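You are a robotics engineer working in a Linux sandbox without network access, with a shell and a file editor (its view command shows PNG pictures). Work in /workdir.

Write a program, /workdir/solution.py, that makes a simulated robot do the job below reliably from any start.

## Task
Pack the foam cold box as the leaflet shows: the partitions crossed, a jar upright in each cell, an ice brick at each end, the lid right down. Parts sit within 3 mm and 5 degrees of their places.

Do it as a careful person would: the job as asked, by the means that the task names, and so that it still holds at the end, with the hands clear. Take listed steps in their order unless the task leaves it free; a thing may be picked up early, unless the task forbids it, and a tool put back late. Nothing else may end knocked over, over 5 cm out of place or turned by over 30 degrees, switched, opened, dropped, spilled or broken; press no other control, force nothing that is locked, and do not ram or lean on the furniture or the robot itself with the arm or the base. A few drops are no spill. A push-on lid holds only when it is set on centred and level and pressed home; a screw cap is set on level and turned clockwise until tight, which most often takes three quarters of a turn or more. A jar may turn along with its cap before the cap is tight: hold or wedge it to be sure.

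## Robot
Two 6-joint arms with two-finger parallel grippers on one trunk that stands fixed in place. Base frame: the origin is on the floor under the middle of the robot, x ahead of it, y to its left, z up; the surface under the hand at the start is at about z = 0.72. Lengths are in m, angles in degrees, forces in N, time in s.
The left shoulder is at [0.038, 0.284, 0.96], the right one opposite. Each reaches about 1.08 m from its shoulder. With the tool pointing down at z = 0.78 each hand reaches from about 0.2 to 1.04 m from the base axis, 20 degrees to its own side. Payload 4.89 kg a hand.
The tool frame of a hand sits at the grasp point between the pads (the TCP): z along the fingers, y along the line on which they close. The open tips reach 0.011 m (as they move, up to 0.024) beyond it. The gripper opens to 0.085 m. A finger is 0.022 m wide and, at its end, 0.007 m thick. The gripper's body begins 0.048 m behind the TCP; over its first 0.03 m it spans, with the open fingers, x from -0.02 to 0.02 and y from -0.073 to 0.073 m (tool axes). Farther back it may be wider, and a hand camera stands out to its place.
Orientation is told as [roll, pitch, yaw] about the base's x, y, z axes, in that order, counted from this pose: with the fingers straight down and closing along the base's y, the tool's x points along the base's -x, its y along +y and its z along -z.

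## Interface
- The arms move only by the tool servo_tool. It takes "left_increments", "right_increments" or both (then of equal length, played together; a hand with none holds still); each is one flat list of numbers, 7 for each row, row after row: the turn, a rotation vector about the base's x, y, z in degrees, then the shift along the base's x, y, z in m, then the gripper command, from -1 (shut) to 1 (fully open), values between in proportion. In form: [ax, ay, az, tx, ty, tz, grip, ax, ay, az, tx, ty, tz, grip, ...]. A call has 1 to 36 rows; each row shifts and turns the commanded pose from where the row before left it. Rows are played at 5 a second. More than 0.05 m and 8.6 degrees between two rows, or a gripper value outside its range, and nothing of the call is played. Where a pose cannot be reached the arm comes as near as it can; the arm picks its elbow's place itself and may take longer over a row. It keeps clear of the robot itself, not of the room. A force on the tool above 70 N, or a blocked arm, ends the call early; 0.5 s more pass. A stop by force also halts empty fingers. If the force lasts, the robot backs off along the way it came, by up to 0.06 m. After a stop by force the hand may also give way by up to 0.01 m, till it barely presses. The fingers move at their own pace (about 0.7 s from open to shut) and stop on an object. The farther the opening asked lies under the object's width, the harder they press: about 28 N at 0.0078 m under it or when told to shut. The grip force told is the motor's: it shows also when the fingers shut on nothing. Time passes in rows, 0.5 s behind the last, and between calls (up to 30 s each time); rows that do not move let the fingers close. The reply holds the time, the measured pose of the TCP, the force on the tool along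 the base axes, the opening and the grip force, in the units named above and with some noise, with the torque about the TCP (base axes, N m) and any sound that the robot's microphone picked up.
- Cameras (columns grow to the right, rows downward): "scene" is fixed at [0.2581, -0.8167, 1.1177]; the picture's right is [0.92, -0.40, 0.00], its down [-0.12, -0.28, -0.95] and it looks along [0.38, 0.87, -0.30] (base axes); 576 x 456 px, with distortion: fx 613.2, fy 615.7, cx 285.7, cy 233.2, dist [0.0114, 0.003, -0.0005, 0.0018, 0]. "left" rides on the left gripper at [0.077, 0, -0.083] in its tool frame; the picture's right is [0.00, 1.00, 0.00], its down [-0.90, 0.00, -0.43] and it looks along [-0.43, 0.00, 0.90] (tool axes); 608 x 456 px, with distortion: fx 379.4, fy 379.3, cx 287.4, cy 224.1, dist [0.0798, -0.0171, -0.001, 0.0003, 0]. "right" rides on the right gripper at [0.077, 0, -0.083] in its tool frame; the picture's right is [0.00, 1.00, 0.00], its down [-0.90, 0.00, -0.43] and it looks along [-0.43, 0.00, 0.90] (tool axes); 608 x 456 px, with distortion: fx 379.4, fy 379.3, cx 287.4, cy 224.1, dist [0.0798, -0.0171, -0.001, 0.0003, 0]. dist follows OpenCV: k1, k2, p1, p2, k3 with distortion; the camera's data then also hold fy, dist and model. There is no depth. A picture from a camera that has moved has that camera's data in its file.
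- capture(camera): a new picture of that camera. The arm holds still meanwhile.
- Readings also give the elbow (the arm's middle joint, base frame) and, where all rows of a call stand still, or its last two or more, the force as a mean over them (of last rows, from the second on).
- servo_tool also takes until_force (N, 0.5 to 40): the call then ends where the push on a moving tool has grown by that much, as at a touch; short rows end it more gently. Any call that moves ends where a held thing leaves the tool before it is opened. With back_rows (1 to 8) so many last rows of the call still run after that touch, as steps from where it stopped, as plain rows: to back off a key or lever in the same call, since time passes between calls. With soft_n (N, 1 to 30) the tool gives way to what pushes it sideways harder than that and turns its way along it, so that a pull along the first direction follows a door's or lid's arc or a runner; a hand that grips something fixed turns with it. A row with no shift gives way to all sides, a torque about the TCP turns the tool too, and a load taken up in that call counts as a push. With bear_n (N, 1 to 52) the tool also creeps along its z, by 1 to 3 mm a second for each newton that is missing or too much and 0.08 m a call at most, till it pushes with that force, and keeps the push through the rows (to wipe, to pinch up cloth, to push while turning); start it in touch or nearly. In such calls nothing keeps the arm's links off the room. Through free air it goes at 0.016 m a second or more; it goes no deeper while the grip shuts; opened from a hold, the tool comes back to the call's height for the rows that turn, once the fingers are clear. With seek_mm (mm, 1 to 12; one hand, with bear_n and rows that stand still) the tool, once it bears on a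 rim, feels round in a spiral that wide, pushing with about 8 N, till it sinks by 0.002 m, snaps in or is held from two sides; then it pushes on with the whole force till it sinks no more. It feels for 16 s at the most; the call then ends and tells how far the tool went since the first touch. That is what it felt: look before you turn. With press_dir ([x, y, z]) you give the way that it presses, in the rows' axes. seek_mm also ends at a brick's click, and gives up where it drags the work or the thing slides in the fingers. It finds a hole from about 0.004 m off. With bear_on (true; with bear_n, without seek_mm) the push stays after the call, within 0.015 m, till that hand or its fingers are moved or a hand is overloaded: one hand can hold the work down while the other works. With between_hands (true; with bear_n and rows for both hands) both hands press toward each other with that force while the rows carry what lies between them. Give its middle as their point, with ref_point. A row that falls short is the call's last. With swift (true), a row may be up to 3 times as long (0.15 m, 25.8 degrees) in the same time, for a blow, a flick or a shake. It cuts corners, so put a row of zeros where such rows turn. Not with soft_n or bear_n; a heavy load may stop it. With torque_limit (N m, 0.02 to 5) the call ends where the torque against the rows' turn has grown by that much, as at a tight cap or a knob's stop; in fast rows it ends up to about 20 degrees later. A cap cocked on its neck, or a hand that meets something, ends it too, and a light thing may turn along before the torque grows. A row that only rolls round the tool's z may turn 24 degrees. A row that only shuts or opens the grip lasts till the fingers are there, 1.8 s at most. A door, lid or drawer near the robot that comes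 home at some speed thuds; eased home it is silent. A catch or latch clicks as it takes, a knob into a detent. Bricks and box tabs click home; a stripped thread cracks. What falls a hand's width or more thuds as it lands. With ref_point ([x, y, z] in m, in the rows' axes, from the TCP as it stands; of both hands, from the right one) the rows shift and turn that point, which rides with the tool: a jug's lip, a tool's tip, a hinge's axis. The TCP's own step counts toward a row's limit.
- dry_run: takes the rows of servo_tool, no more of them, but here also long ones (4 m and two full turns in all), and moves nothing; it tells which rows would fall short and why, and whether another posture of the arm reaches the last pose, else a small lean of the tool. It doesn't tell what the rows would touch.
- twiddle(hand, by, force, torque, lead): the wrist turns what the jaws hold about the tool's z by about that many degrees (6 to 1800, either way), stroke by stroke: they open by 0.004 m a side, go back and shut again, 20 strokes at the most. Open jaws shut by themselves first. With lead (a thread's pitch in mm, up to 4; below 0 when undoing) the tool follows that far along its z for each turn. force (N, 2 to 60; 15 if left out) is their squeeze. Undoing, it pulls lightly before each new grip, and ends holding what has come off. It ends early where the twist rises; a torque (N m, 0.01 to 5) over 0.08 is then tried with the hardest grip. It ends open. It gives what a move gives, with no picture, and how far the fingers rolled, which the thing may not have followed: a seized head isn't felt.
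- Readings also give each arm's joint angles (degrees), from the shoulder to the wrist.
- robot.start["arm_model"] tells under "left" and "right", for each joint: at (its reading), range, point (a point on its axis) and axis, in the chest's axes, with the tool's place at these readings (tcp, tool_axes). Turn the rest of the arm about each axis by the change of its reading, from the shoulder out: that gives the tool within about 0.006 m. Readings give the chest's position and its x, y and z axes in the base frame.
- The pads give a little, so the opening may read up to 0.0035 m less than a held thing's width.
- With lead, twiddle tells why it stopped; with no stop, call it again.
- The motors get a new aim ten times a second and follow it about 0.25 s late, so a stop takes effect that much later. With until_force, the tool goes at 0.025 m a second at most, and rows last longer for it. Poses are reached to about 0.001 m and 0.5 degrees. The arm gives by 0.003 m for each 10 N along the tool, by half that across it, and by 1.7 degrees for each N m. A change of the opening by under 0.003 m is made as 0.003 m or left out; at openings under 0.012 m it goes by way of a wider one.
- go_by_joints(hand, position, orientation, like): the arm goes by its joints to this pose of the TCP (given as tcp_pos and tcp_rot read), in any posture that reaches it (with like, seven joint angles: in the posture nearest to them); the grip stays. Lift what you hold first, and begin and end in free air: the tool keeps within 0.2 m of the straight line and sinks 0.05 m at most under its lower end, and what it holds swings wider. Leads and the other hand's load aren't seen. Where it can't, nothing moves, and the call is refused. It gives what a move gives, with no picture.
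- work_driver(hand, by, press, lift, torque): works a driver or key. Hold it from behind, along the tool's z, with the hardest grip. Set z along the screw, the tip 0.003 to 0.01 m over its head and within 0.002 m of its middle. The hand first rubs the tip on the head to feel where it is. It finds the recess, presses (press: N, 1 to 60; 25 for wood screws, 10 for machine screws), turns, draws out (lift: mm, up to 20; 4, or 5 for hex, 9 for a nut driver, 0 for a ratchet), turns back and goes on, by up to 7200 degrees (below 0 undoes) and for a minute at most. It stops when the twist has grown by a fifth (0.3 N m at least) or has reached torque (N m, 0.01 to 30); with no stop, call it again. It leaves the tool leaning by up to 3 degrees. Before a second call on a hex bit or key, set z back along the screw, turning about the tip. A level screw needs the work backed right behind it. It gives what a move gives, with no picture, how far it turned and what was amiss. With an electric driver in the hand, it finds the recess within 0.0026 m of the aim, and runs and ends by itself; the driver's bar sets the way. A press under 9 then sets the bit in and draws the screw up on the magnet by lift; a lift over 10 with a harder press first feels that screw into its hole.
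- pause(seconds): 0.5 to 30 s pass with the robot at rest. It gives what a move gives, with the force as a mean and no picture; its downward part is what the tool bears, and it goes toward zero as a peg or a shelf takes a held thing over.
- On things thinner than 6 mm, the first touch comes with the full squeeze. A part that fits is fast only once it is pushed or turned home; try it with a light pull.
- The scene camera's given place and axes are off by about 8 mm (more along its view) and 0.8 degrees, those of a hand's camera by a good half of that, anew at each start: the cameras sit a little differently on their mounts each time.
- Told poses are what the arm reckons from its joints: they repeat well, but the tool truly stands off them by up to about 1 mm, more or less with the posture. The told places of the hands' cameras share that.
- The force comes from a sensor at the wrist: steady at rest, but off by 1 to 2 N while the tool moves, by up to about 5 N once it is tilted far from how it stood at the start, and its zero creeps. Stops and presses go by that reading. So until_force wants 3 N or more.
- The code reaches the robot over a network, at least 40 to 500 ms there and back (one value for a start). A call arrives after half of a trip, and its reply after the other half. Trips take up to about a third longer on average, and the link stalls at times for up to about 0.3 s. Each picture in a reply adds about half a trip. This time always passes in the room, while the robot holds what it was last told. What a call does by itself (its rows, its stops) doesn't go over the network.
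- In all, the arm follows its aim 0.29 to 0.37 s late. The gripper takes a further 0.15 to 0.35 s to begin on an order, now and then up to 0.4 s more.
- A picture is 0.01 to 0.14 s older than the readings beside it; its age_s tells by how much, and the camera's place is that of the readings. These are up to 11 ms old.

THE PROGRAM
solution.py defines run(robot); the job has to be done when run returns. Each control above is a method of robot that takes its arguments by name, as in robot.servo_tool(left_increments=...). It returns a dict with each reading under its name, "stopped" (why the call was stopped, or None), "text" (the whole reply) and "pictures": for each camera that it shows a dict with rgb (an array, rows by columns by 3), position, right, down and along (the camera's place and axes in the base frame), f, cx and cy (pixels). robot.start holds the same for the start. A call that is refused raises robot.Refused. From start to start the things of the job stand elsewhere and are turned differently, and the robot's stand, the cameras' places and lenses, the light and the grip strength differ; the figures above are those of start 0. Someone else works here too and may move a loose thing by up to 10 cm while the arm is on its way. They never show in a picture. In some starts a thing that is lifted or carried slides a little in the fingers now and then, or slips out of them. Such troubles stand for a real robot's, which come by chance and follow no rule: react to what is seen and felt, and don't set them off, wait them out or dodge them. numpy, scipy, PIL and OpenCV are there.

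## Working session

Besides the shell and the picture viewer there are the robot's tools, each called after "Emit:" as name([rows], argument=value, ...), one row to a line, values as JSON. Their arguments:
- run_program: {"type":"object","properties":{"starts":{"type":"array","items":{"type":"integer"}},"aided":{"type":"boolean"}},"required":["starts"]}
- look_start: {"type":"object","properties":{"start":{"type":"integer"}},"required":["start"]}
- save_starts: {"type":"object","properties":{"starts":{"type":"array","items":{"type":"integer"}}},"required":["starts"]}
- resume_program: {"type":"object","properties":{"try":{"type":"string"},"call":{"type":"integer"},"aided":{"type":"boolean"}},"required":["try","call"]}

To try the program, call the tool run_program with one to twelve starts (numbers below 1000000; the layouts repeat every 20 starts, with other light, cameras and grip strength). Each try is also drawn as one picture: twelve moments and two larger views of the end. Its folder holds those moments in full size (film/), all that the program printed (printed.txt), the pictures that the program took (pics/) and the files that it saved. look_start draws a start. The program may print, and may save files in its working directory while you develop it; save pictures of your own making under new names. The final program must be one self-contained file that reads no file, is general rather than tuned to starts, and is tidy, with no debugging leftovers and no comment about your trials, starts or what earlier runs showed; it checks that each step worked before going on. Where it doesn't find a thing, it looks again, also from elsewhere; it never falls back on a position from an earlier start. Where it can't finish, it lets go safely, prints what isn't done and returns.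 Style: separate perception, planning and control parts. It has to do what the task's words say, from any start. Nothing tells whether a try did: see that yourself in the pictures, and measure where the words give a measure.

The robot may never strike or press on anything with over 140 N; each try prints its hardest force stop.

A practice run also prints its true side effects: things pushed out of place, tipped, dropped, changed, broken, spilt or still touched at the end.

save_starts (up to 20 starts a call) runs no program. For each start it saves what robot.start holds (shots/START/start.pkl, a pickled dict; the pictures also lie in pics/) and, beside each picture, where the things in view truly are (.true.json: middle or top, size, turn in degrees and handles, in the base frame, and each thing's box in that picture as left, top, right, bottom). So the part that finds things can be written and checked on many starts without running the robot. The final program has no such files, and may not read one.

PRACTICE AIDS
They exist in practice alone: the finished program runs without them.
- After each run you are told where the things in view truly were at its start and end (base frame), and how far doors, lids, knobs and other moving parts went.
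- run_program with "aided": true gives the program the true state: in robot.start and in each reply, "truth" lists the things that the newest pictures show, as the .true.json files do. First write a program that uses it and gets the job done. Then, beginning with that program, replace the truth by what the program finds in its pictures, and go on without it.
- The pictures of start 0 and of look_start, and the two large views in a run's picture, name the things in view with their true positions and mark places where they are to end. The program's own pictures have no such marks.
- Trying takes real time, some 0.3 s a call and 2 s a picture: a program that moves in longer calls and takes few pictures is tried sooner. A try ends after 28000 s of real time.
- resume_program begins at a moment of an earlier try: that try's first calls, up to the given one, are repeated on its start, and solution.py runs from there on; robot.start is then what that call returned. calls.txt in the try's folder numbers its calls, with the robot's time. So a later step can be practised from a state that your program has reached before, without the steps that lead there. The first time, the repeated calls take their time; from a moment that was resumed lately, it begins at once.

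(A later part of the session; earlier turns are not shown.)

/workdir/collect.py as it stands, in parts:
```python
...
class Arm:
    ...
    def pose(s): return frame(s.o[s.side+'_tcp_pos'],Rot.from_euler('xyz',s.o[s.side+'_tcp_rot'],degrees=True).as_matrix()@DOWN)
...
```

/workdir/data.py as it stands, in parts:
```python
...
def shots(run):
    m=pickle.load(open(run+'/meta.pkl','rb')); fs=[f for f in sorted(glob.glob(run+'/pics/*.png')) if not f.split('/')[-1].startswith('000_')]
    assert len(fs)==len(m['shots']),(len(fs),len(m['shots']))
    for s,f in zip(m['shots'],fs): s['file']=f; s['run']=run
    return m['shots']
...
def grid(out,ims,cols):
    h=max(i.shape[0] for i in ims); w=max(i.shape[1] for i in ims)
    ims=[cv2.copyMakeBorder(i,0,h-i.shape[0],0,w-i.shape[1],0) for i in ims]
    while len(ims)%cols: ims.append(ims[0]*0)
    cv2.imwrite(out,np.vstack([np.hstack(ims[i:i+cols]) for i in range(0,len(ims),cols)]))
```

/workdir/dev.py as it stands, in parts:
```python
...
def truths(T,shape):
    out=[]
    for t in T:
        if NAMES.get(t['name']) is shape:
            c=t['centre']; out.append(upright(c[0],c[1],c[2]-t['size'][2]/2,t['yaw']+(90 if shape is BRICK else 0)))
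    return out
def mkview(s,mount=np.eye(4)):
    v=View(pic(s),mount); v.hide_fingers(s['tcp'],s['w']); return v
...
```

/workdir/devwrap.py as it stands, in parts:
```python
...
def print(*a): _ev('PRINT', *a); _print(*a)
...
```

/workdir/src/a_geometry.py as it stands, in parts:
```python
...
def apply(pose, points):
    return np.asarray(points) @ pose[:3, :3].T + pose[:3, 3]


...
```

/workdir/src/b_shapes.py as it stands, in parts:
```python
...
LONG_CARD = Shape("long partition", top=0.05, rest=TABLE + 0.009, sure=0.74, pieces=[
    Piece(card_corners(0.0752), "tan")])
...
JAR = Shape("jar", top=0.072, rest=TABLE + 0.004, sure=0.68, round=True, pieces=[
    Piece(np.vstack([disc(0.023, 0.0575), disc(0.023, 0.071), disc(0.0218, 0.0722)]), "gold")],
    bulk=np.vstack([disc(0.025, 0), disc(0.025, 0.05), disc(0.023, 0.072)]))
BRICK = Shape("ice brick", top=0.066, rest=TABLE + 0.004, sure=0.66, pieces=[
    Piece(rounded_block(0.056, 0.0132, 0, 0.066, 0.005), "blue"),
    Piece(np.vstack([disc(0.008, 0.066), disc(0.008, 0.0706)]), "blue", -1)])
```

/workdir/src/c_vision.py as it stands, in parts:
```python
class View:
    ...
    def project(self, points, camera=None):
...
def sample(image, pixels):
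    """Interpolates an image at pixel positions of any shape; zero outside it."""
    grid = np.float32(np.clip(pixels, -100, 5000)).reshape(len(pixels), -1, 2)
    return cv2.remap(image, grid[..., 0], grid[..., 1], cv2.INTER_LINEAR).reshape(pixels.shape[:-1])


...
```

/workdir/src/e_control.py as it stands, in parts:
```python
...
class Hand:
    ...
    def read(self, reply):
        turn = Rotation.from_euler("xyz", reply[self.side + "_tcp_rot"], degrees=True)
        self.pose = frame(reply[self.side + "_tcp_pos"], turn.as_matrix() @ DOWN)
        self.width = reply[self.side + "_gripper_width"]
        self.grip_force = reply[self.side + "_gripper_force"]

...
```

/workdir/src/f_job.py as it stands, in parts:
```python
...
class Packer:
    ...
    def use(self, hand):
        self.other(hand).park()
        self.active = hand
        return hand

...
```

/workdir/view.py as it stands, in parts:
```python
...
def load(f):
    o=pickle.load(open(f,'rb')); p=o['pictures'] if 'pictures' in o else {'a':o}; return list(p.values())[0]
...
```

```bash
cd /workdir && ls runs && cat showlog.py slides.py && python3 - <<'E'
import pickle,glob
m=pickle.load(open(glob.glob('runs/011_start31/meta.pkl')[0],'rb'))
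for i,l in enumerate(m['log']):
    o=l['o']
    if o['stopped'] and 'touch' not in o['stopped'] :
        print(i,l['n'],l['tag'],l['kw'],o['stopped'][:200],o[l['side']+'_tcp_pos'],o[l['side']+'_ft_force'])
E
```

```text
002_start0
003_start0
004_start0
004_start1
004_start10
004_start11
004_start2
004_start3
004_start4
004_start5
004_start6
004_start7
004_start8
004_start9
005_start1
006_start23
006_start25
007_start29
008_start29
009_start29
010_start29
011_start30
011_start31
011_start32
011_start33
011_start34
011_start35
011_start36
011_start37
011_start38
011_start39
011_start40
011_start41
015_start38
import pickle,sys,re,numpy as np
def show(run,a=0,b=9999,pat='',calls=True):
    m=pickle.load(open(run+'/meta.pkl','rb')); prev={}; ev=m.get('ev',[])
    def out(s):
        if re.search(pat,s): print(s)
    for i,l in enumerate(m['log']+[None]):
        if a<=i<b:
            for c,k,t in ev:
                if c==i: out('   [%d] %s'%(k,t))
        if l is None: break
        o=l['o']; s=l['side']
        cur={(t['name'][:9],tuple(t['centre']),t.get('yaw'),t.get('tilt')) for t in o.get('truth',[]) if t['name'].split()[-1] in('box','partition','jar','brick','lid')}
        ch=[c for c in cur if c not in prev]
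        for c in cur: prev[c]=1
        if a<=i<b and calls:
            out(' '.join(str(x) for x in (i,s[0],l['tag'][-34:],o[s+'_tcp_pos'],'Fz',o[s+'_ft_force'][2],'w',o[s+'_gripper_width'],o[s+'_gripper_force'],(o['stopped'] or '')[28:58],ch if i else '')))
if __name__=='__main__': show(sys.argv[1],int(sys.argv[2]),int(sys.argv[3]),*sys.argv[4:5])
import pickle,sys,glob,numpy as np
from scipy.spatial.transform import Rotation as Rot
K=('short partition','long partition','crab roe jar','blue ice brick','foam lid')
for r in sorted(glob.glob('runs/%s_*'%sys.argv[1])):
    m=pickle.load(open(r+'/meta.pkl','rb')); L=m['log']; out=[]
    for i,l in enumerate(L):
        if 'grasp/shut_on/set' in l['tag'] and l['w']<0.03 and l['w']!=0.016:
            s=l['side']; p=np.array(l['o'][s+'_tcp_pos']); c=[t for t in l['o']['truth'] if t['name'] in K]
            if not c: continue
            t=min(c,key=lambda t:np.linalg.norm(p-t['centre'])); d0=p[2]-t['centre'][2]; seq=[]; last=0; t0=l['o']['t']
            for k in L[i+1:]:
                if k['side']!=s: continue
                if k['w']!=l['w']: break
                p=np.array(k['o'][s+'_tcp_pos']); c=[u for u in k['o']['truth'] if u['name']==t['name']]
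                if not c: continue
                u=min(c,key=lambda t:np.linalg.norm(p-t['centre'])); d=(p[2]-u['centre'][2]-d0)*1000
                if abs(d-last)>1.6 or u['tilt']>4:
                    seq.append('%s+%.0fs z%.3f:%.0f/t%d'%(k['tag'].split('/')[-3],k['o']['t']-t0,p[2],d,u['tilt'])); last=d
                    if d>30: break
            if seq: out.append('%s@%d %s'%(t['name'].split()[-1 if t['name'][0] in 'cbf' else 0],i,' '.join(seq[:4])))
    print(r[5:],' | '.join(out))
27 47 insert/lower/play {'until_force': 6} stopped in row 19 (left hand): the force on the tool changed by as much as was asked; the commanded pose now lies on the row's line, as far along as the tool got [0.7378, -0.0447, 0.7822] [-0.4, 1.1, 1.2]
43 71 insert/lower/play {'until_force': 6} stopped in row 19 (left hand): the force on the tool changed by as much as was asked; the commanded pose now lies on the row's line, as far along as the tool got [0.7378, -0.0651, 0.7828] [0.4, 0.7, 1.3]
62 99 insert/set_down/lower/play {'until_force': 6} stopped in row 19 (right hand): the force on the tool changed by as much as was asked; the commanded pose now lies on the row's line, as far along as the tool got [0.7685, -0.0085, 0.8088] [0.6, -0.1, -1.0]
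64 101 insert/set_down/lower/play {'until_force': 6} stopped in row 3 (right hand): the force on the tool changed by as much as was asked; the commanded pose now lies on the row's line, as far along as the tool got [0.7678, -0.0089, 0.8091] [1.1, -0.8, -1.5]
79 124 insert/set_down/lower/play {'until_force': 6} stopped in row 19 (right hand): the force on the tool changed by as much as was asked; the commanded pose now lies on the row's line, as far along as the tool got [0.7713, -0.0781, 0.8095] [0.3, -0.1, -1.4]
81 126 insert/set_down/lower/play {'until_force': 6} stopped in row 3 (right hand): the force on the tool changed by as much as was asked; the commanded pose now lies on the row's line, as far along as the tool got [0.7706, -0.0771, 0.8095] [0.9, 0.0, 0.8]
96 149 insert/set_down/lower/play {'until_force': 6} stopped in row 19 (right hand): the force on the tool changed by as much as was asked; the commanded pose now lies on the row's line, as far along as the tool got [0.7063, -0.0117, 0.8088] [0.5, -0.2, -1.8]
98 151 insert/set_down/lower/play {'until_force': 6} stopped in row 3 (right hand): the force on the tool changed by as much as was asked; the commanded pose now lies on the row's line, as far along as the tool got [0.7054, -0.0114, 0.8087] [0.9, 0.7, 0.9]
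113 174 insert/set_down/lower/play {'until_force': 6} stopped in row 19 (right hand): the force on the tool changed by as much as was asked; the commanded pose now lies on the row's line, as far along as the tool got [0.7107, -0.0803, 0.8094] [0.6, -0.3, -0.6]
115 176 insert/set_down/lower/play {'until_force': 6} stopped in row 3 (right hand): the force on the tool changed by as much as was asked; the commanded pose now lies on the row's line, as far along as the tool got [0.7085, -0.0815, 0.8092] [0.4, -0.9, -1.1]
130 199 insert/set_down/lower/play {'until_force': 6} stopped in row 19 (right hand): the force on the tool changed by as much as was asked; the commanded pose now lies on the row's line, as far along as the tool got [0.7334, 0.0467, 0.8138] [-0.1, -0.3, -1.3]
132 201 insert/set_down/lower/play {'until_force': 6} stopped in row 4 (right hand): the force on the tool changed by as much as was asked; the commanded pose now lies on the row's line, as far along as the tool got [0.7329, 0.0458, 0.8137] [-0.3, -0.8, 0.7]
147 223 insert/set_down/lower/play {'until_force': 6} stopped in row 19 (right hand): the force on the tool changed by as much as was asked; the commanded pose now lies on the row's line, as far along as the tool got [0.7426, -0.1356, 0.8138] [0.3, -0.3, 1.2]
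149 225 insert/set_down/lower/play {'until_force': 6} stopped in row 3 (right hand): the force on the tool changed by as much as was asked; the commanded pose now lies on the row's line, as far along as the tool got [0.7409, -0.1356, 0.8139] [0.4, -0.3, -1.1]
164 247 close_box/take/grasp/shut_on/rest/play {} stopped in row 1 (left hand): the held thing left the tool; the commanded pose is now the measured one [0.7831, 0.2878, 0.7986] [-0.5, 1.1, 0.6]
175 259 close_box/push_home/press/lower/play {'until_force': 25} stopped in row 12 (left hand): the force on the tool passed its limit at 70 N (the readings are from after the stop); the commanded pose is now the measured one [0.7378, -0.0457, 0.8628] [1.4, 1.5, 3.7]
178 262 close_box/push_home/press/lower/play {'until_force': 3.5} stopped in row 5 (left hand): the force on the tool changed by as much as was asked; the commanded pose now lies on the row's line, as far along as the tool got [0.7365, -0.0452, 0.865] [-0.5, 0.9, 1.5]
```

```bash
cd /workdir && head -c 1500 runs/015_start38/printed.txt; python3 - <<'E'
import pickle,glob
for r in sorted(glob.glob('runs/011_*')):
  m=pickle.load(open(r+'/meta.pkl','rb'))
  for i,l in enumerate(m['log']):
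    o=l['o']
    if l['kw'].get('until_force',0)>=25:
        print(r,i,l['n'],l['kw'],o['stopped'][:100],o[l['side']+'_tcp_pos'],o[l['side']+'_ft_force'])
E
cat summ.py data.py dev.py calls.py
```

```text
shut [ 0.8151 -0.2512  0.7685] 0.0261 [([0.814, -0.251, 0.759], 0)]
up [ 0.8156 -0.2515  0.8688] 0.0 [([0.811, -0.244, 0.759], 0)]
side [ 0.8149 -0.1013  0.8688] 0.0 [([0.811, -0.244, 0.759], 0)]
























































































































































































































































































































































































































































































































































































































































































































































































































































































































































































































































































































































































































































































































































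runs/011_start31 175 259 {'until_force': 25} stopped in row 12 (left hand): the force on the tool passed its limit at 70 N (the readings are from [0.7378, -0.0457, 0.8628] [1.4, 1.5, 3.7]
runs/011_start32 169 253 {'until_force': 25} stopped in row 13 (left hand): the force on the tool changed by as much as was asked; the commanded  [0.6937, -0.044, 0.8601] [0.1, -0.2, 4.6]
runs/011_start33 192 287 {'until_force': 25} stopped in row 13 (left hand): the force on the tool changed by as much as was asked; the commanded  [0.7066, 0.0092, 0.8588] [-1.0, -0.2, 3.3]
runs/011_start36 180 279 {'until_force': 25} stopped in row 13 (left hand): the force on the tool changed by as much as was asked; the commanded  [0.7194, -0.0436, 0.8589] [0.2, -0.4, 1.2]
runs/011_start37 181 270 {'until_force': 25} stopped in row 13 (left hand): the force on the tool changed by as much as was asked; the commanded  [0.7006, -0.0405, 0.856] [0.3, -0.2, 2.9]
runs/011_start39 192 289 {'until_force': 25} stopped in row 13 (left hand): the force on the tool changed by as much as was asked; the commanded  [0.6871, -0.0446, 0.8598] [1.0, -0.1, 2.6]
runs/011_start40 178 264 {'until_force': 25} stopped in row 13 (left hand): the force on the tool changed by as much as was asked; the commanded  [0.6588, -0.0445, 0.8573] [-1.0, -0.2, 1.0]
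runs/011_start41 172 256 {'until_force': 25} stopped in row 13 (left hand): the force on the tool changed by as much as was asked; the commanded  [0.7012, -0.041, 0.8572] [1.5, -0.4, 2.2]
import pickle,sys,glob,re,numpy as np
NOM={'short partition':[(0,0)],'long partition':[(0,0)],'crab roe jar':[(a*34.8,b*30.8) for a in(-1,1) for b in(-1,1)],'blue ice brick':[(90.5,0),(-90.5,0)]}
def final(m):
    for s in m['shots'][::-1]:
        T=s['truth'] or []; b=[t for t in T if t['name']=='foam cold box']
        if b and 'inspect' in s['name']: break
    else: return ''
    b=b[0]; a=np.radians(b['yaw']); out=[]
    for t in T:
        if t['name'] in NOM:
            d=(np.array(t['centre'])-b['centre'])*1000; u,v=d[0]*np.cos(a)+d[1]*np.sin(a),-d[0]*np.sin(a)+d[1]*np.cos(a)
            if abs(u)<130 and abs(v)<85:
                e=min(np.hypot(u-x,v-y) for x,y in NOM[t['name']]); z=d[2]-{'s':4,'l':4,'c':15,'b':14}[t['name'][0]]
                out.append('%s%.1f'%(t['name'][0],e)+('/z%.0f'%z if abs(z)>.5 else '')+('/t%d'%t['tilt'] if t['tilt']>1 else ''))
    return ' '.join(out)
for r in sorted(glob.glob('runs/%s_*'%sys.argv[1])):
    m=pickle.load(open(r+'/meta.pkl','rb'))
    ev=[t for _,_,t in m['ev']]
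    print(r[5:],final(m),'| reseats',sum(l['tag'].startswith('reseat/shut_on/set') for l in m['log']),'clings',sum(t=='clings True' for t in ev),[t[6:] for t in ev if t.startswith('press')])
    if len(sys.argv)>2:
        for c,k,t in m['ev']:
            if t.startswith(('PRINT Set','CRASH')): print('    ',c,k,t[6:])
import pickle,glob,cv2,numpy as np
def shots(run):
    m=pickle.load(open(run+'/meta.pkl','rb')); fs=[f for f in sorted(glob.glob(run+'/pics/*.png')) if not f.split('/')[-1].startswith('000_')]
    assert len(fs)==len(m['shots']),(len(fs),len(m['shots']))
    for s,f in zip(m['shots'],fs): s['file']=f; s['run']=run
    return m['shots']
def pic(s): return dict(s['pic'],rgb=cv2.imread(s['file'])[:,:,::-1].copy())
def grid(out,ims,cols):
    h=max(i.shape[0] for i in ims); w=max(i.shape[1] for i in ims)
    ims=[cv2.copyMakeBorder(i,0,h-i.shape[0],0,w-i.shape[1],0) for i in ims]
    while len(ims)%cols: ims.append(ims[0]*0)
    cv2.imwrite(out,np.vstack([np.hstack(ims[i:i+cols]) for i in range(0,len(ims),cols)]))
import glob,time
exec(''.join(open(f).read() for f in sorted(glob.glob('/workdir/src/[abc]_*.py'))))
from data import *
NAMES={'foam cold box':BOX,'foam lid':LID,'short partition':SHORT_CARD,'long partition':LONG_CARD,'crab roe jar':JAR,'blue ice brick':BRICK}
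def truths(T,shape):
    out=[]
    for t in T:
        if NAMES.get(t['name']) is shape:
            c=t['centre']; out.append(upright(c[0],c[1],c[2]-t['size'][2]/2,t['yaw']+(90 if shape is BRICK else 0)))
    return out
def mkview(s,mount=np.eye(4)):
    v=View(pic(s),mount); v.hide_fingers(s['tcp'],s['w']); return v
def err(p,t):
    d=relative(t,p); return np.r_[d[:3,3]*1000,wrap(yaw_of(d)),tilt_of(d)].round(1)
def draw(v,fits,k=1.0,text='',crop=None):
    im=v.rgb[:,:,::-1]; im=(np.clip(im/np.percentile(im,99.5),0,1)**.7*255).astype(np.uint8)
    im=im.copy(); im[v.clear<.5]=im[v.clear<.5]//2+np.uint8([40,0,40])
    o=np.zeros(2)
    if crop: im=im[crop[1]:crop[3],crop[0]:crop[2]]; o=np.array(crop[:2])
    im=cv2.resize(im,None,fx=k,fy=k,interpolation=cv2.INTER_CUBIC)
    for f in fits:
        for p,ok in zip(v.project(apply(f.pose,f.edges.points)),f.edges.found):
            cv2.circle(im,tuple(np.round(((p-o+.5)*k-.5)*8).astype(int)),8,(0,255,0) if ok else (0,0,255),-1,cv2.LINE_AA,3)
    cv2.putText(im,text,(3,14),0,.5,(0,255,255)); return im
def calib_run(S,side,verbose=False):
    vs=[];fs=[];m=np.eye(4); ss=[]
    for s in S:
        if s['side']==side and s['name'].startswith('cal'):
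            v=mkview(s,m); t=truths(s['truth'],BOX)[0]
            c=[f for dz in ((-.012,-.008,-.004,0,.004,.008,.012) if not vs else (-.003,0,.003)) for f in detect(BOX,v,t[:3,3],0.03,yaws=yaw_of(t)+np.arange(-3,4,1.5),rest=TABLE+dz,leeway=FREE,most=1)]
            f=max(c,key=lambda f:f.support)
            if verbose: print(s['name'],err(f.pose,t),round(f.visible,2),sorted([round(g.support,2) for g in c])[::-1])
            vs.append(v); fs.append(f); ss.append(s)
            m,b,rms=calibrate(vs,fs)
    if verbose: print(side,(m[:3,3]*1000).round(1),Rotation.from_matrix(m[:3,:3]).as_rotvec(degrees=True).round(2),err(b,t),round(rms,2))
    return m,b,vs,fs,ss
import pickle,sys,re,numpy as np
def show(r,a,b,name):
    m=pickle.load(open('runs/'+r+'/meta.pkl','rb'))
    for i in range(a,b):
        for c,k,t in m['ev']:
            if c==i and not t.startswith(('packed','consensus')): print('     [%d] %s'%(k,t[:140]))
        l=m['log'][i]; o=l['o']; s=l['side']; p=np.array(o[s+'_tcp_pos'])
        c=[t for t in o['truth'] if name in t['name'] and 'tray' not in t['name'] and 'rack' not in t['name']]
        u=min(c,key=lambda t:np.linalg.norm(p-t['centre'])) if c else None
        snd=[x[:60] for x in o['text'].split('\n') if re.search('ound:|click|thud|heard',x)]
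        print(i,s[0],o['t'],'/'.join(l['tag'].split('/')[-4:-1]),p.tolist(),o[s+'_ft_force'][2],o[s+'_gripper_width'],o[s+'_gripper_force'],re.sub(r'\(.*hand\)|stopped in ','',o['stopped'] or '')[:32],u and (u['centre'],u['yaw'],u['tilt']),*snd)
if __name__=='__main__': show(sys.argv[1],int(sys.argv[2]),int(sys.argv[3]),sys.argv[4])
```

View /workdir/runs/015_start38/film.png

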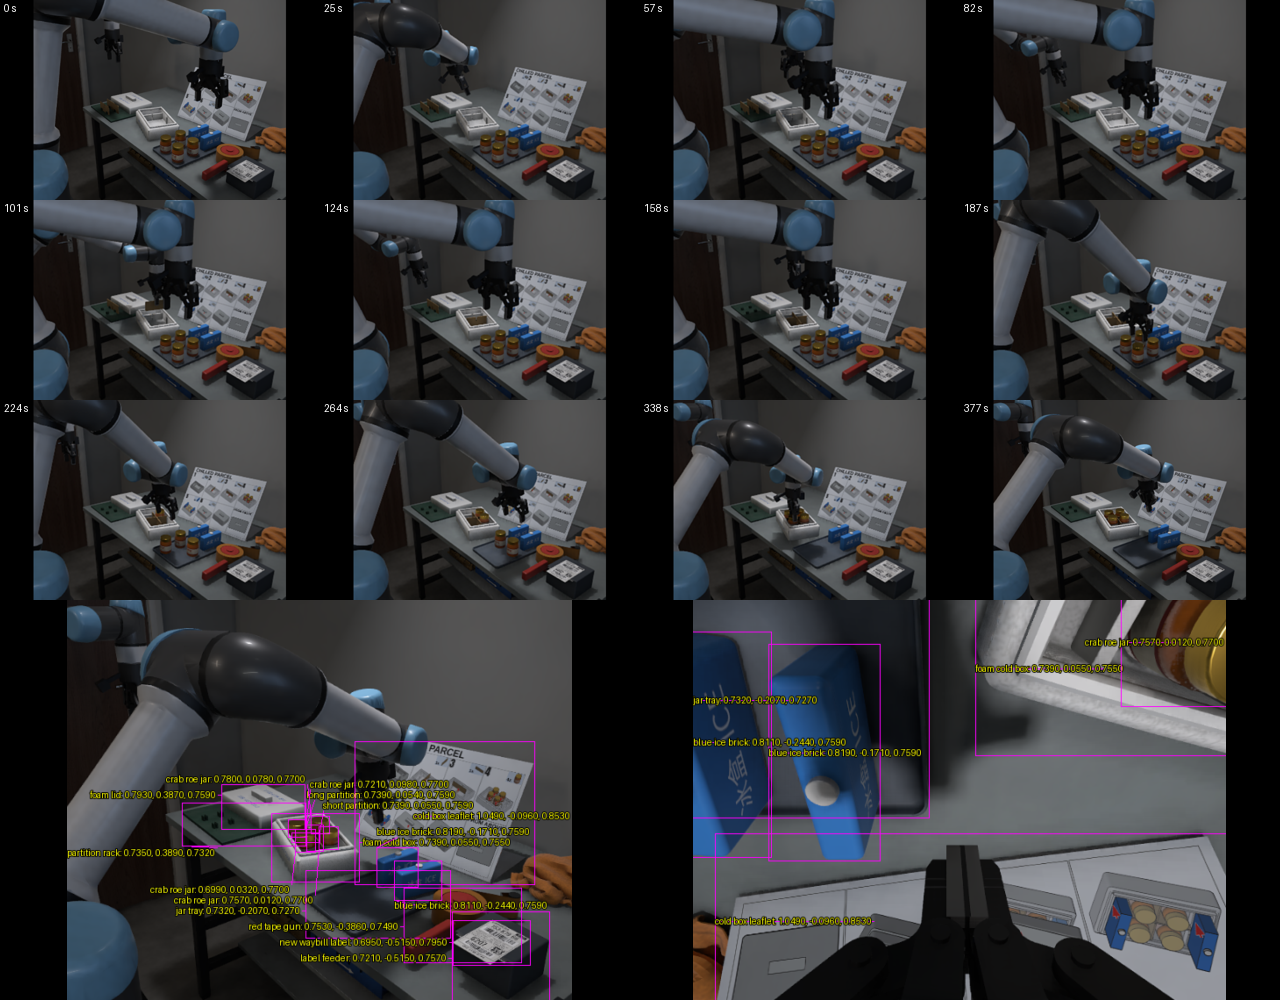

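```bash
cd /workdir && python3 - <<'E'
import pickle,json,numpy as np
s=pickle.load(open('shots/0/start.pkl','rb'))
print(json.dumps(s['arm_model'],default=lambda x:np.round(x,4).tolist())[:3000])
from data import *
ims=[]
for r,ks in (('runs/011_start34',None),('runs/011_start38',None),('runs/011_start30',None)):
    S=shots(r); m=pickle.load(open(r+'/meta.pkl','rb'))
    k=[k for c,k,t in m['ev'] if t.startswith('PRINT Set')]
    print(r,k,len(S),[ (i,S[i]['name'][-22:]) for i in range(k[0],min(k[0]+12,len(S)))])
E
```

```text
{"left": {"at": [9.21, 17.48, 0.0, 80.14, 97.58, 89.98, 9.15], "range": [[-170.0, 170.0], [-95.0, 112.0], [0.0, 0.0], [2.0, 164.0], [-66.0, 273.0], [-170.0, 170.0], [-175.0, 175.0]], "point": [[0.06, 0.42, 0.0], [0.0379, 0.2838, 0.0], [0.0379, 0.2838, 0.0], [0.1849, 0.3927, 0.4054], [0.5684, 0.3305, 0.3534], [0.5481, 0.2051, 0.3534], [0.6468, 0.1891, 0.2534]], "axis": [[0.0, 0.0, -1.0], [0.16, 0.9871, 0.0], [0.0, 0.0, 0.0], [0.16, 0.9871, 0.0], [-0.16, -0.9871, 0.0], [0.9871, -0.16, -0.0005], [0.0006, 0.0003, 1.0]], "slides": [false, false, false, false, false, false, false], "tcp": [0.6467, 0.189, 0.1113], "tool_axes": [[-1.0, 0.001, 0.0006], [0.001, 1.0, -0.0003], [-0.0006, -0.0003, -1.0]]}, "right": {"at": [-6.98, 3.3, 0.0, 105.24, 108.49, 90.01, -6.98], "range": [[-170.0, 170.0], [-95.0, 112.0], [0.0, 0.0], [2.0, 164.0], [-66.0, 273.0], [-170.0, 170.0], [-175.0, 175.0]], "point": [[0.06, -0.42, 0.0], [0.0768, -0.283, 0.0], [0.0768, -0.283, 0.0], [0.0851, -0.416, 0.4243], [0.454, -0.4612, 0.2997], [0.4695, -0.3352, 0.2997], [0.5686, -0.3473, 0.1996]], "axis": [[0.0, 0.0, 1.0], [0.1216, 0.9926, 0.0], [0.0, 0.0, 0.0], [0.1216, 0.9926, 0.0], [-0.1216, -0.9926, 0.0], [-0.9926, 0.1216, 0.0008], [-0.0008, 0.0, -1.0]], "slides": [false, false, false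, false, false, false, false], "tcp": [0.5685, -0.3473, 0.0575], "tool_axes": [[-1.0, 0.0002, 0.0008], [0.0002, 1.0, 0.0], [-0.0008, 0.0, -1.0]]}}
runs/011_start34 [52, 70, 87] 88 [(52, 'take/grasp/look'), (53, 'ind_box/look_from/look'), (54, 'nto_box/look_from/look'), (55, 'nto_box/look_from/look'), (56, 'measure/look_from/look'), (57, '/survey/look_from/look'), (58, '/survey/look_from/look'), (59, '/survey/look_from/look'), (60, '/survey/look_from/look'), (61, '/survey/look_from/look'), (62, '/survey/look_from/look'), (63, '/survey/look_from/look')]
runs/011_start38 [65, 89, 106] 107 [(65, 'take/grasp/look'), (66, 'ind_box/look_from/look'), (67, 'nto_box/look_from/look'), (68, 'nto_box/look_from/look'), (69, 'measure/look_from/look'), (70, 'measure/look_from/look'), (71, 'take/grasp/look'), (72, 'insert/look'), (73, 'ind_box/look_from/look'), (74, 'nto_box/look_from/look'), (75, 'nto_box/look_from/look'), (76, '/survey/look_from/look')]
runs/011_start30 [60, 63, 66, 69, 72, 79] 80 [(60, 'insert/look'), (61, 'ind_box/look_from/look'), (62, 'nto_box/look_from/look'), (63, 'nto_box/look_from/look'), (64, 'ind_box/look_from/look'), (65, 'nto_box/look_from/look'), (66, 'nto_box/look_from/look'), (67, 'ind_box/look_from/look'), (68, 'nto_box/look_from/look'), (69, 'nto_box/look_from/look'), (70, 'ind_box/look_from/look'), (71, 'nto_box/look_from/look')]
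```

```bash
cd /workdir && python3 - <<'E'
from data import *
ims=[]
for r,ks in (('runs/011_start34',(53,54,58)),('runs/011_start38',(69,76,77)),('runs/011_start30',(61,62,63))):
    S=shots(r)
    for k in ks: ims.append(cv2.imread(S[k]['file']))
    print([ (t['name'],t['centre'],t['yaw'],t['tilt'],t['size']) for t in S[ks[0]]['truth'] if t['tilt']>5])
grid('tmp/a.png',ims,3)
E
```

```text
[('crab roe jar', [0.634, -0.079, 0.77], 159.0, 180, [0.05, 0.05, 0.072])]Traceback (most recent call last):
  File "<stdin>", line 6, in <module>
KeyError: 'tilt'
```

View /workdir/tmp/a.png

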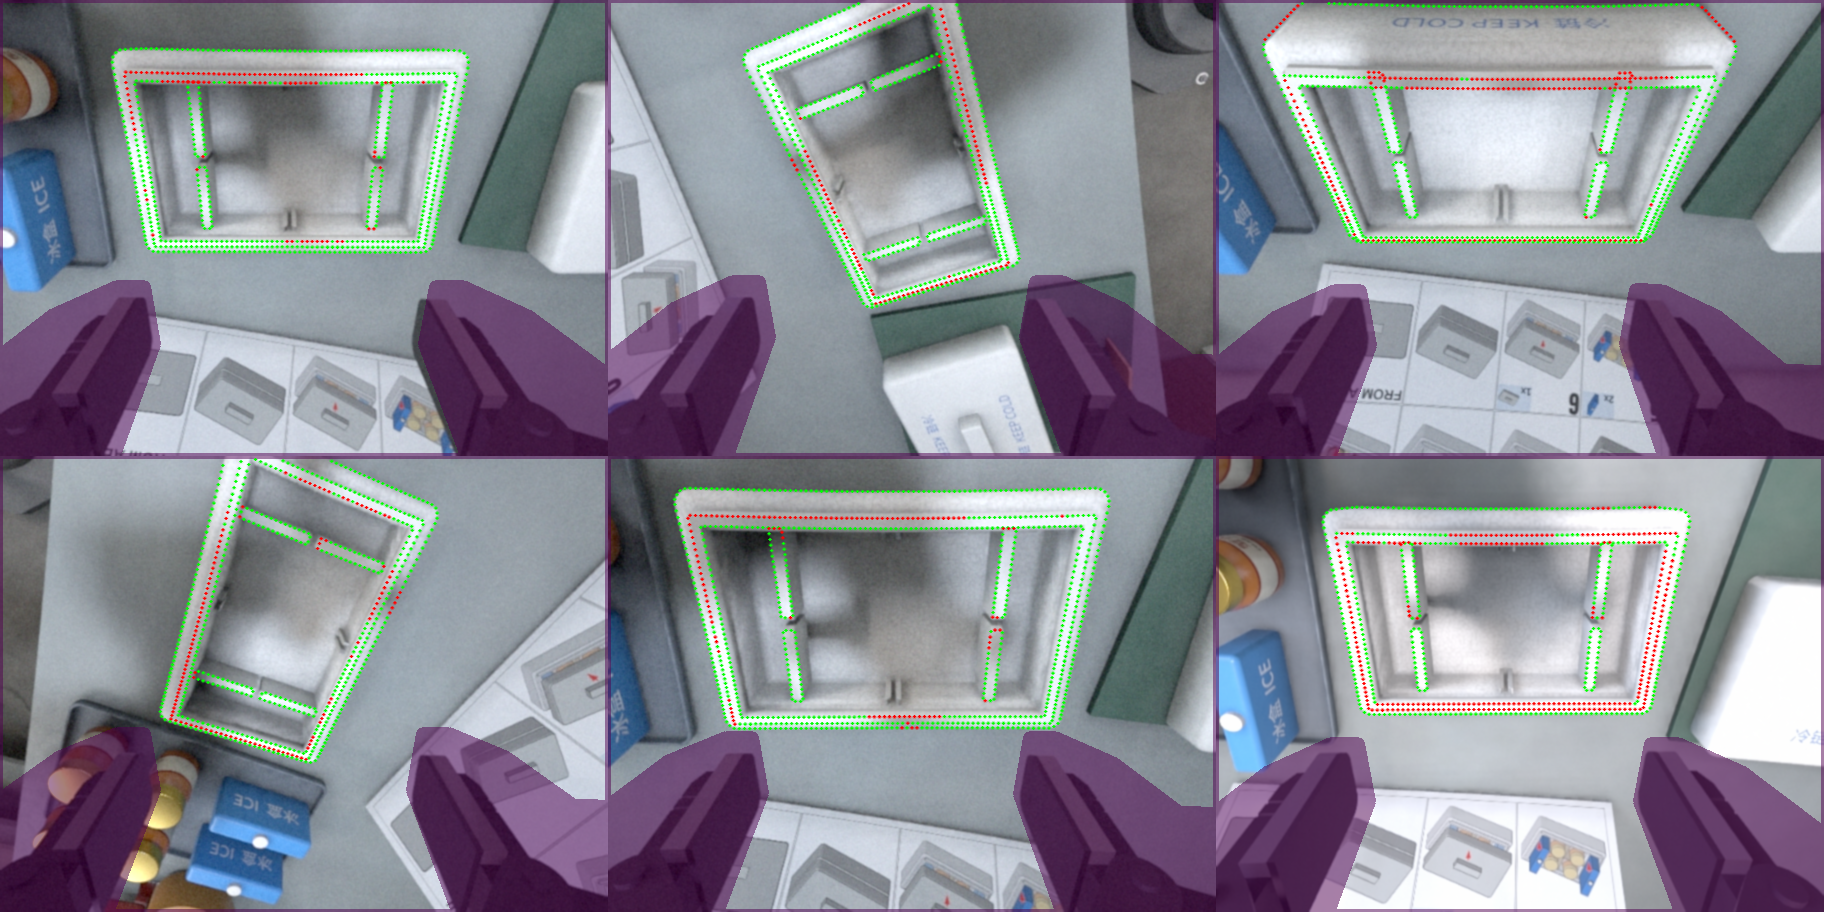

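```bash
cd /workdir && python3 - <<'E'
from data import *
ims=[]
for r,ks in (('runs/011_start34',(53,54,58)),('runs/011_start38',(69,76,77)),('runs/011_start30',(61,62,63))):
    S=shots(r)
    for k in ks: ims.append(cv2.imread(S[k]['file']))
    print([ t for t in S[ks[0]]['truth'] if t.get('tilt',0)>5])
grid('tmp/a.png',ims,3)
E
```

```text
[{'name': 'crab roe jar', 'centre': [0.634, -0.079, 0.77], 'size': [0.05, 0.05, 0.072], 'yaw': 159.0, 'tilt': 180, 'foot_top_z': [0.734, 0.806]}]
[{'name': 'blue ice brick', 'centre': [0.822, -0.259, 0.743], 'size': [0.026, 0.112, 0.071], 'yaw': -42.0, 'tilt': 89, 'foot_top_z': [0.724, 0.763]}]
[{'name': 'blue ice brick', 'centre': [0.696, 0.053, 0.803], 'size': [0.026, 0.112, 0.071], 'yaw': -98.0, 'tilt': 71, 'foot_top_z': [0.778, 0.827]}]
```

View /workdir/tmp/a.png

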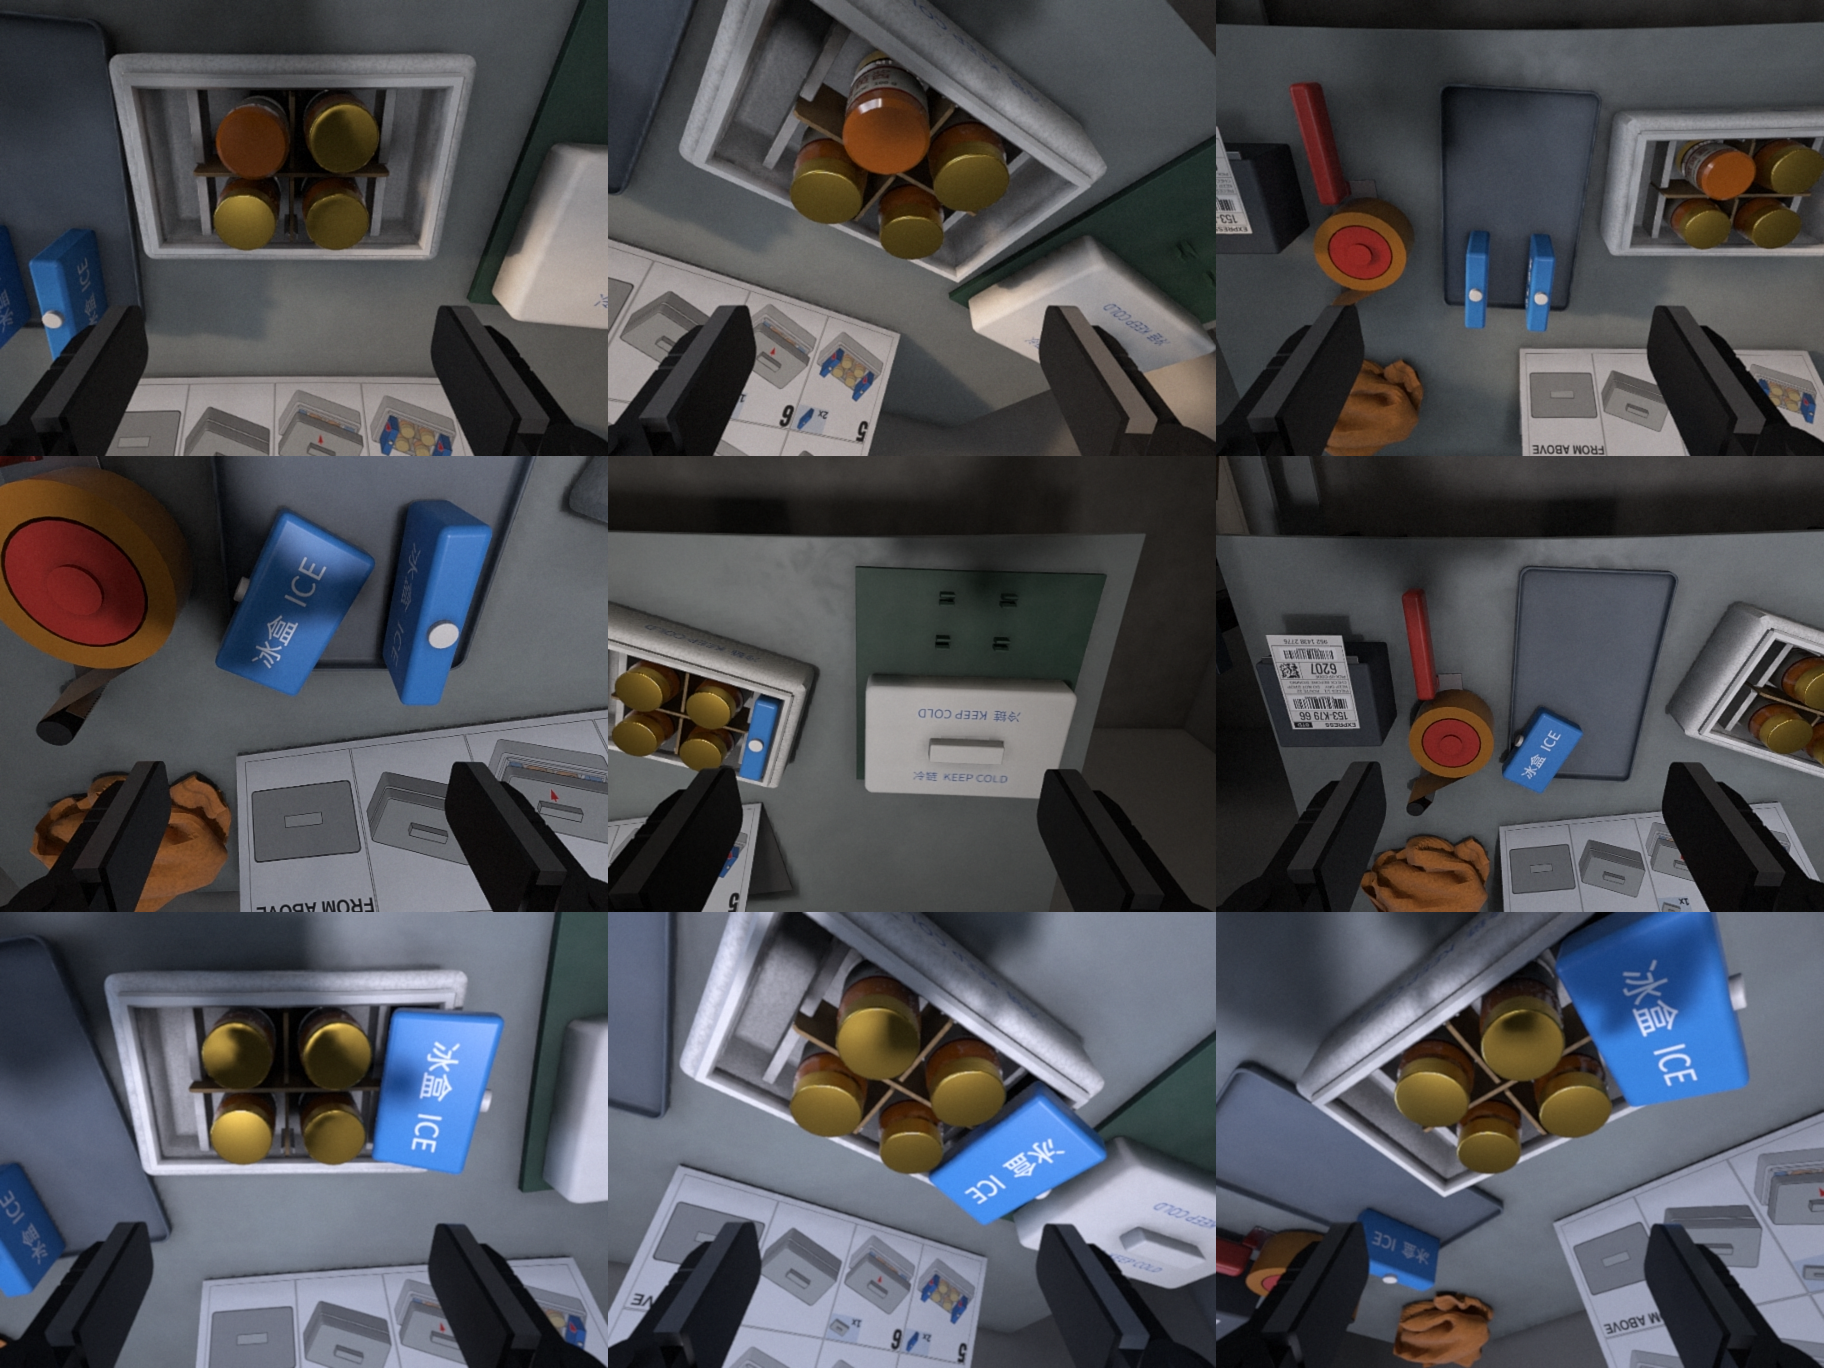

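```bash
cd /workdir && cat > t11.py <<'E'
from dev import *
import matplotlib; matplotlib.use('Agg'); import matplotlib.pyplot as plt
def white(v):
    rgb=v.rgb[v.clear>.5]; lg=np.log(rgb+6); ch=np.c_[lg[:,0]-lg[:,1],lg[:,2]-lg[:,1]]
    ok=(rgb.max(1)<250)&(np.abs(ch).max(1)<.35)&(rgb.sum(1)>np.percentile(rgb.sum(1),50))
    return np.median(ch[ok],0) if ok.sum()>100 else np.zeros(2)
D={k:[] for k in ('cap top','cap side','body','blue','card','all')}; prof=[]
for r in sorted(glob.glob('runs/011_*')):
    W=[]
    for s in shots(r):
        if 'measure' not in s['name'] : continue
        v=mkview(s,s['mount']); w=white(v); W.append((s['side'][0],*w.round(2)))
        lg=np.log(v.rgb+6); ch=np.dstack([lg[...,0]-lg[...,1]-w[0],lg[...,2]-lg[...,1]-w[1]])
        def get(P):
            px=v.project(P); ok=sample(v.clear,px[:,None])[:,0]>.99
            return np.c_[sample(np.float32(ch[...,0]),px[:,None]),sample(np.float32(ch[...,1]),px[:,None])][ok]
        eye=v.pose[:3,3]; aim=eye+v.pose[:3,2]*.2
        D['all'].append(ch[v.clear>.5][::400])
        J=truths(s['truth'],JAR)
        J=[j for j in J if j[2,3]<.728]
        if J:
            j=min(J,key=lambda j:np.linalg.norm(j[:2,3]-eye[:2])); d=eye-j[:3,3]; a=np.arctan2(d[1],d[0])+np.linspace(-.9,.9,12)
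            if np.linalg.norm(d[:2])<.2 and np.linalg.norm(d[:2])>.06:
                D['cap top'].append(get(j[:3,3]+np.c_[np.random.uniform(-.014,.014,(20,2)),np.full(20,.072)]))
                D['cap side'].append(get(j[:3,3]+np.c_[.023*np.cos(a),.023*np.sin(a),np.full(12,.065)]))
                p=[get(j[:3,3]+np.c_[.025*np.cos(a),.025*np.sin(a),np.full(12,z)]) for z in np.arange(0,.06,.002)]
                if all(len(x)==12 for x in p): prof.append([np.median(x,0) for x in p]); D['body']+= [p[3],p[25]]
        for b in truths(s['truth'],BRICK):
            D['blue'].append(get(apply(b,np.c_[np.random.uniform(.015,.05,10)*np.random.choice([-1,1],10),np.random.uniform(-.008,.008,10),np.full(10,.066)])))
        for b in truths(s['truth'],LONG_CARD):
            if b[2,3]<.732: D['card'].append(get(apply(b,np.c_[np.random.uniform(.02,.06,10),np.zeros(10),np.random.uniform(.035,.045,10)])))
    print(r,[tuple(map(str,w)) for w in W[:4]])
f,ax=plt.subplots(1,2,figsize=(16,8))
for k,c in zip(('all','cap top','cap side','body','blue','card'),('0.7','y','g','r','b','m')):
    x=np.vstack(D[k]); ax[0].plot(x[:,0],x[:,1],'.',color=c,ms=2,label=k)
ax[0].legend(); ax[0].grid()
for p in prof: p=np.array(p); ax[1].plot(np.arange(0,60,2),p[:,0],'r',lw=.4); ax[1].plot(np.arange(0,60,2),p[:,1],'b',lw=.4)
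ax[1].grid(); plt.tight_layout(); plt.savefig('tmp/a.png',dpi=80)
E
python3 t11.py
```

```text
Traceback (most recent call last):
  File "/workdir/t11.py", line 2, in <module>
    import matplotlib; matplotlib.use('Agg'); import matplotlib.pyplot as plt
    ^^^^^^^^^^^^^^^^^
ModuleNotFoundError: No module named 'matplotlib'
```

```bash
cd /workdir && python3 - <<'E'
s=open('t11.py').read()
s=s.replace("import matplotlib; matplotlib.use('Agg'); import matplotlib.pyplot as plt\n","")
s=s[:s.index("f,ax=plt")]+'''
im=np.full((800,1500,3),255,np.uint8)
P=lambda x,y:(int(400+x*200),int(300-y*200))
for t in np.arange(-2,2.1,.5):
    cv2.line(im,P(t,-2.5),P(t,1.5),(220,220,220)); cv2.line(im,P(-2,t),P(2,t),(220,220,220)); cv2.putText(im,str(t),P(t,-2.4),0,.4,0); cv2.putText(im,str(t),P(-1.95,t),0,.4,0)
for k,c in zip(('all','cap top','cap side','body','blue','card'),((160,160,160),(0,190,190),(0,140,0),(0,0,255),(255,0,0),(255,0,255))):
    for x,y in np.vstack(D[k]): cv2.circle(im,P(x,y),1,c,-1)
Q=lambda z,y:(int(850+z*10),int(400-y*200))
for z in range(0,61,10): cv2.line(im,Q(z,-2),Q(z,2),(200,200,200)); cv2.putText(im,str(z),Q(z,-1.9),0,.4,0)
for p in prof:
    for j,c in ((0,(0,0,255)),(1,(255,0,0))): cv2.polylines(im,[np.array([Q(z,y[j]) for z,y in zip(range(0,60,2),p)])],False,c)
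cv2.imwrite('tmp/a.png',im)
'''
open('t11.py','w').write(s)
E
python3 t11.py
```

```text
runs/011_start30 [('l', '-0.07', '0.07'), ('l', '-0.07', '0.07'), ('l', '-0.07', '0.06'), ('r', '-0.04', '0.1')]
runs/011_start31 [('l', '-0.07', '0.07'), ('l', '-0.07', '0.07'), ('l', '-0.07', '0.07'), ('r', '-0.1', '0.09')]
runs/011_start32 [('l', '-0.03', '0.05'), ('l', '-0.03', '0.05'), ('l', '-0.03', '0.05'), ('r', '-0.07', '0.07')]
runs/011_start33 [('l', '-0.04', '0.01'), ('l', '-0.04', '0.01'), ('r', '-0.02', '0.02'), ('r', '-0.03', '0.03')]
runs/011_start34 [('l', '-0.02', '0.01'), ('l', '-0.02', '0.02'), ('l', '-0.03', '0.02'), ('r', '-0.04', '0.04')]
runs/011_start35 []
runs/011_start36 [('l', '-0.09', '0.06'), ('l', '-0.09', '0.06'), ('l', '-0.08', '0.06'), ('r', '-0.07', '0.05')]
runs/011_start37 [('l', '-0.08', '0.09'), ('l', '-0.08', '0.09'), ('l', '-0.07', '0.08'), ('r', '-0.04', '0.07')]
runs/011_start38 [('l', '-0.02', '-0.01'), ('l', '-0.02', '-0.01'), ('l', '-0.01', '-0.01'), ('r', '-0.03', '0.04')]
runs/011_start39 [('l', '-0.04', '0.03'), ('l', '-0.04', '0.03'), ('l', '-0.03', '0.03'), ('r', '-0.07', '0.04')]
runs/011_start40 [('l', '-0.05', '0.0'), ('l', '-0.05', '0.0'), ('l', '-0.04', '0.0'), ('r', '-0.07', '0.03')]
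runs/011_start41 [('l', '-0.05', '0.06'), ('l', '-0.05', '0.06'), ('l', '-0.05', '0.06'), ('r', '-0.03', '0.06')]
```

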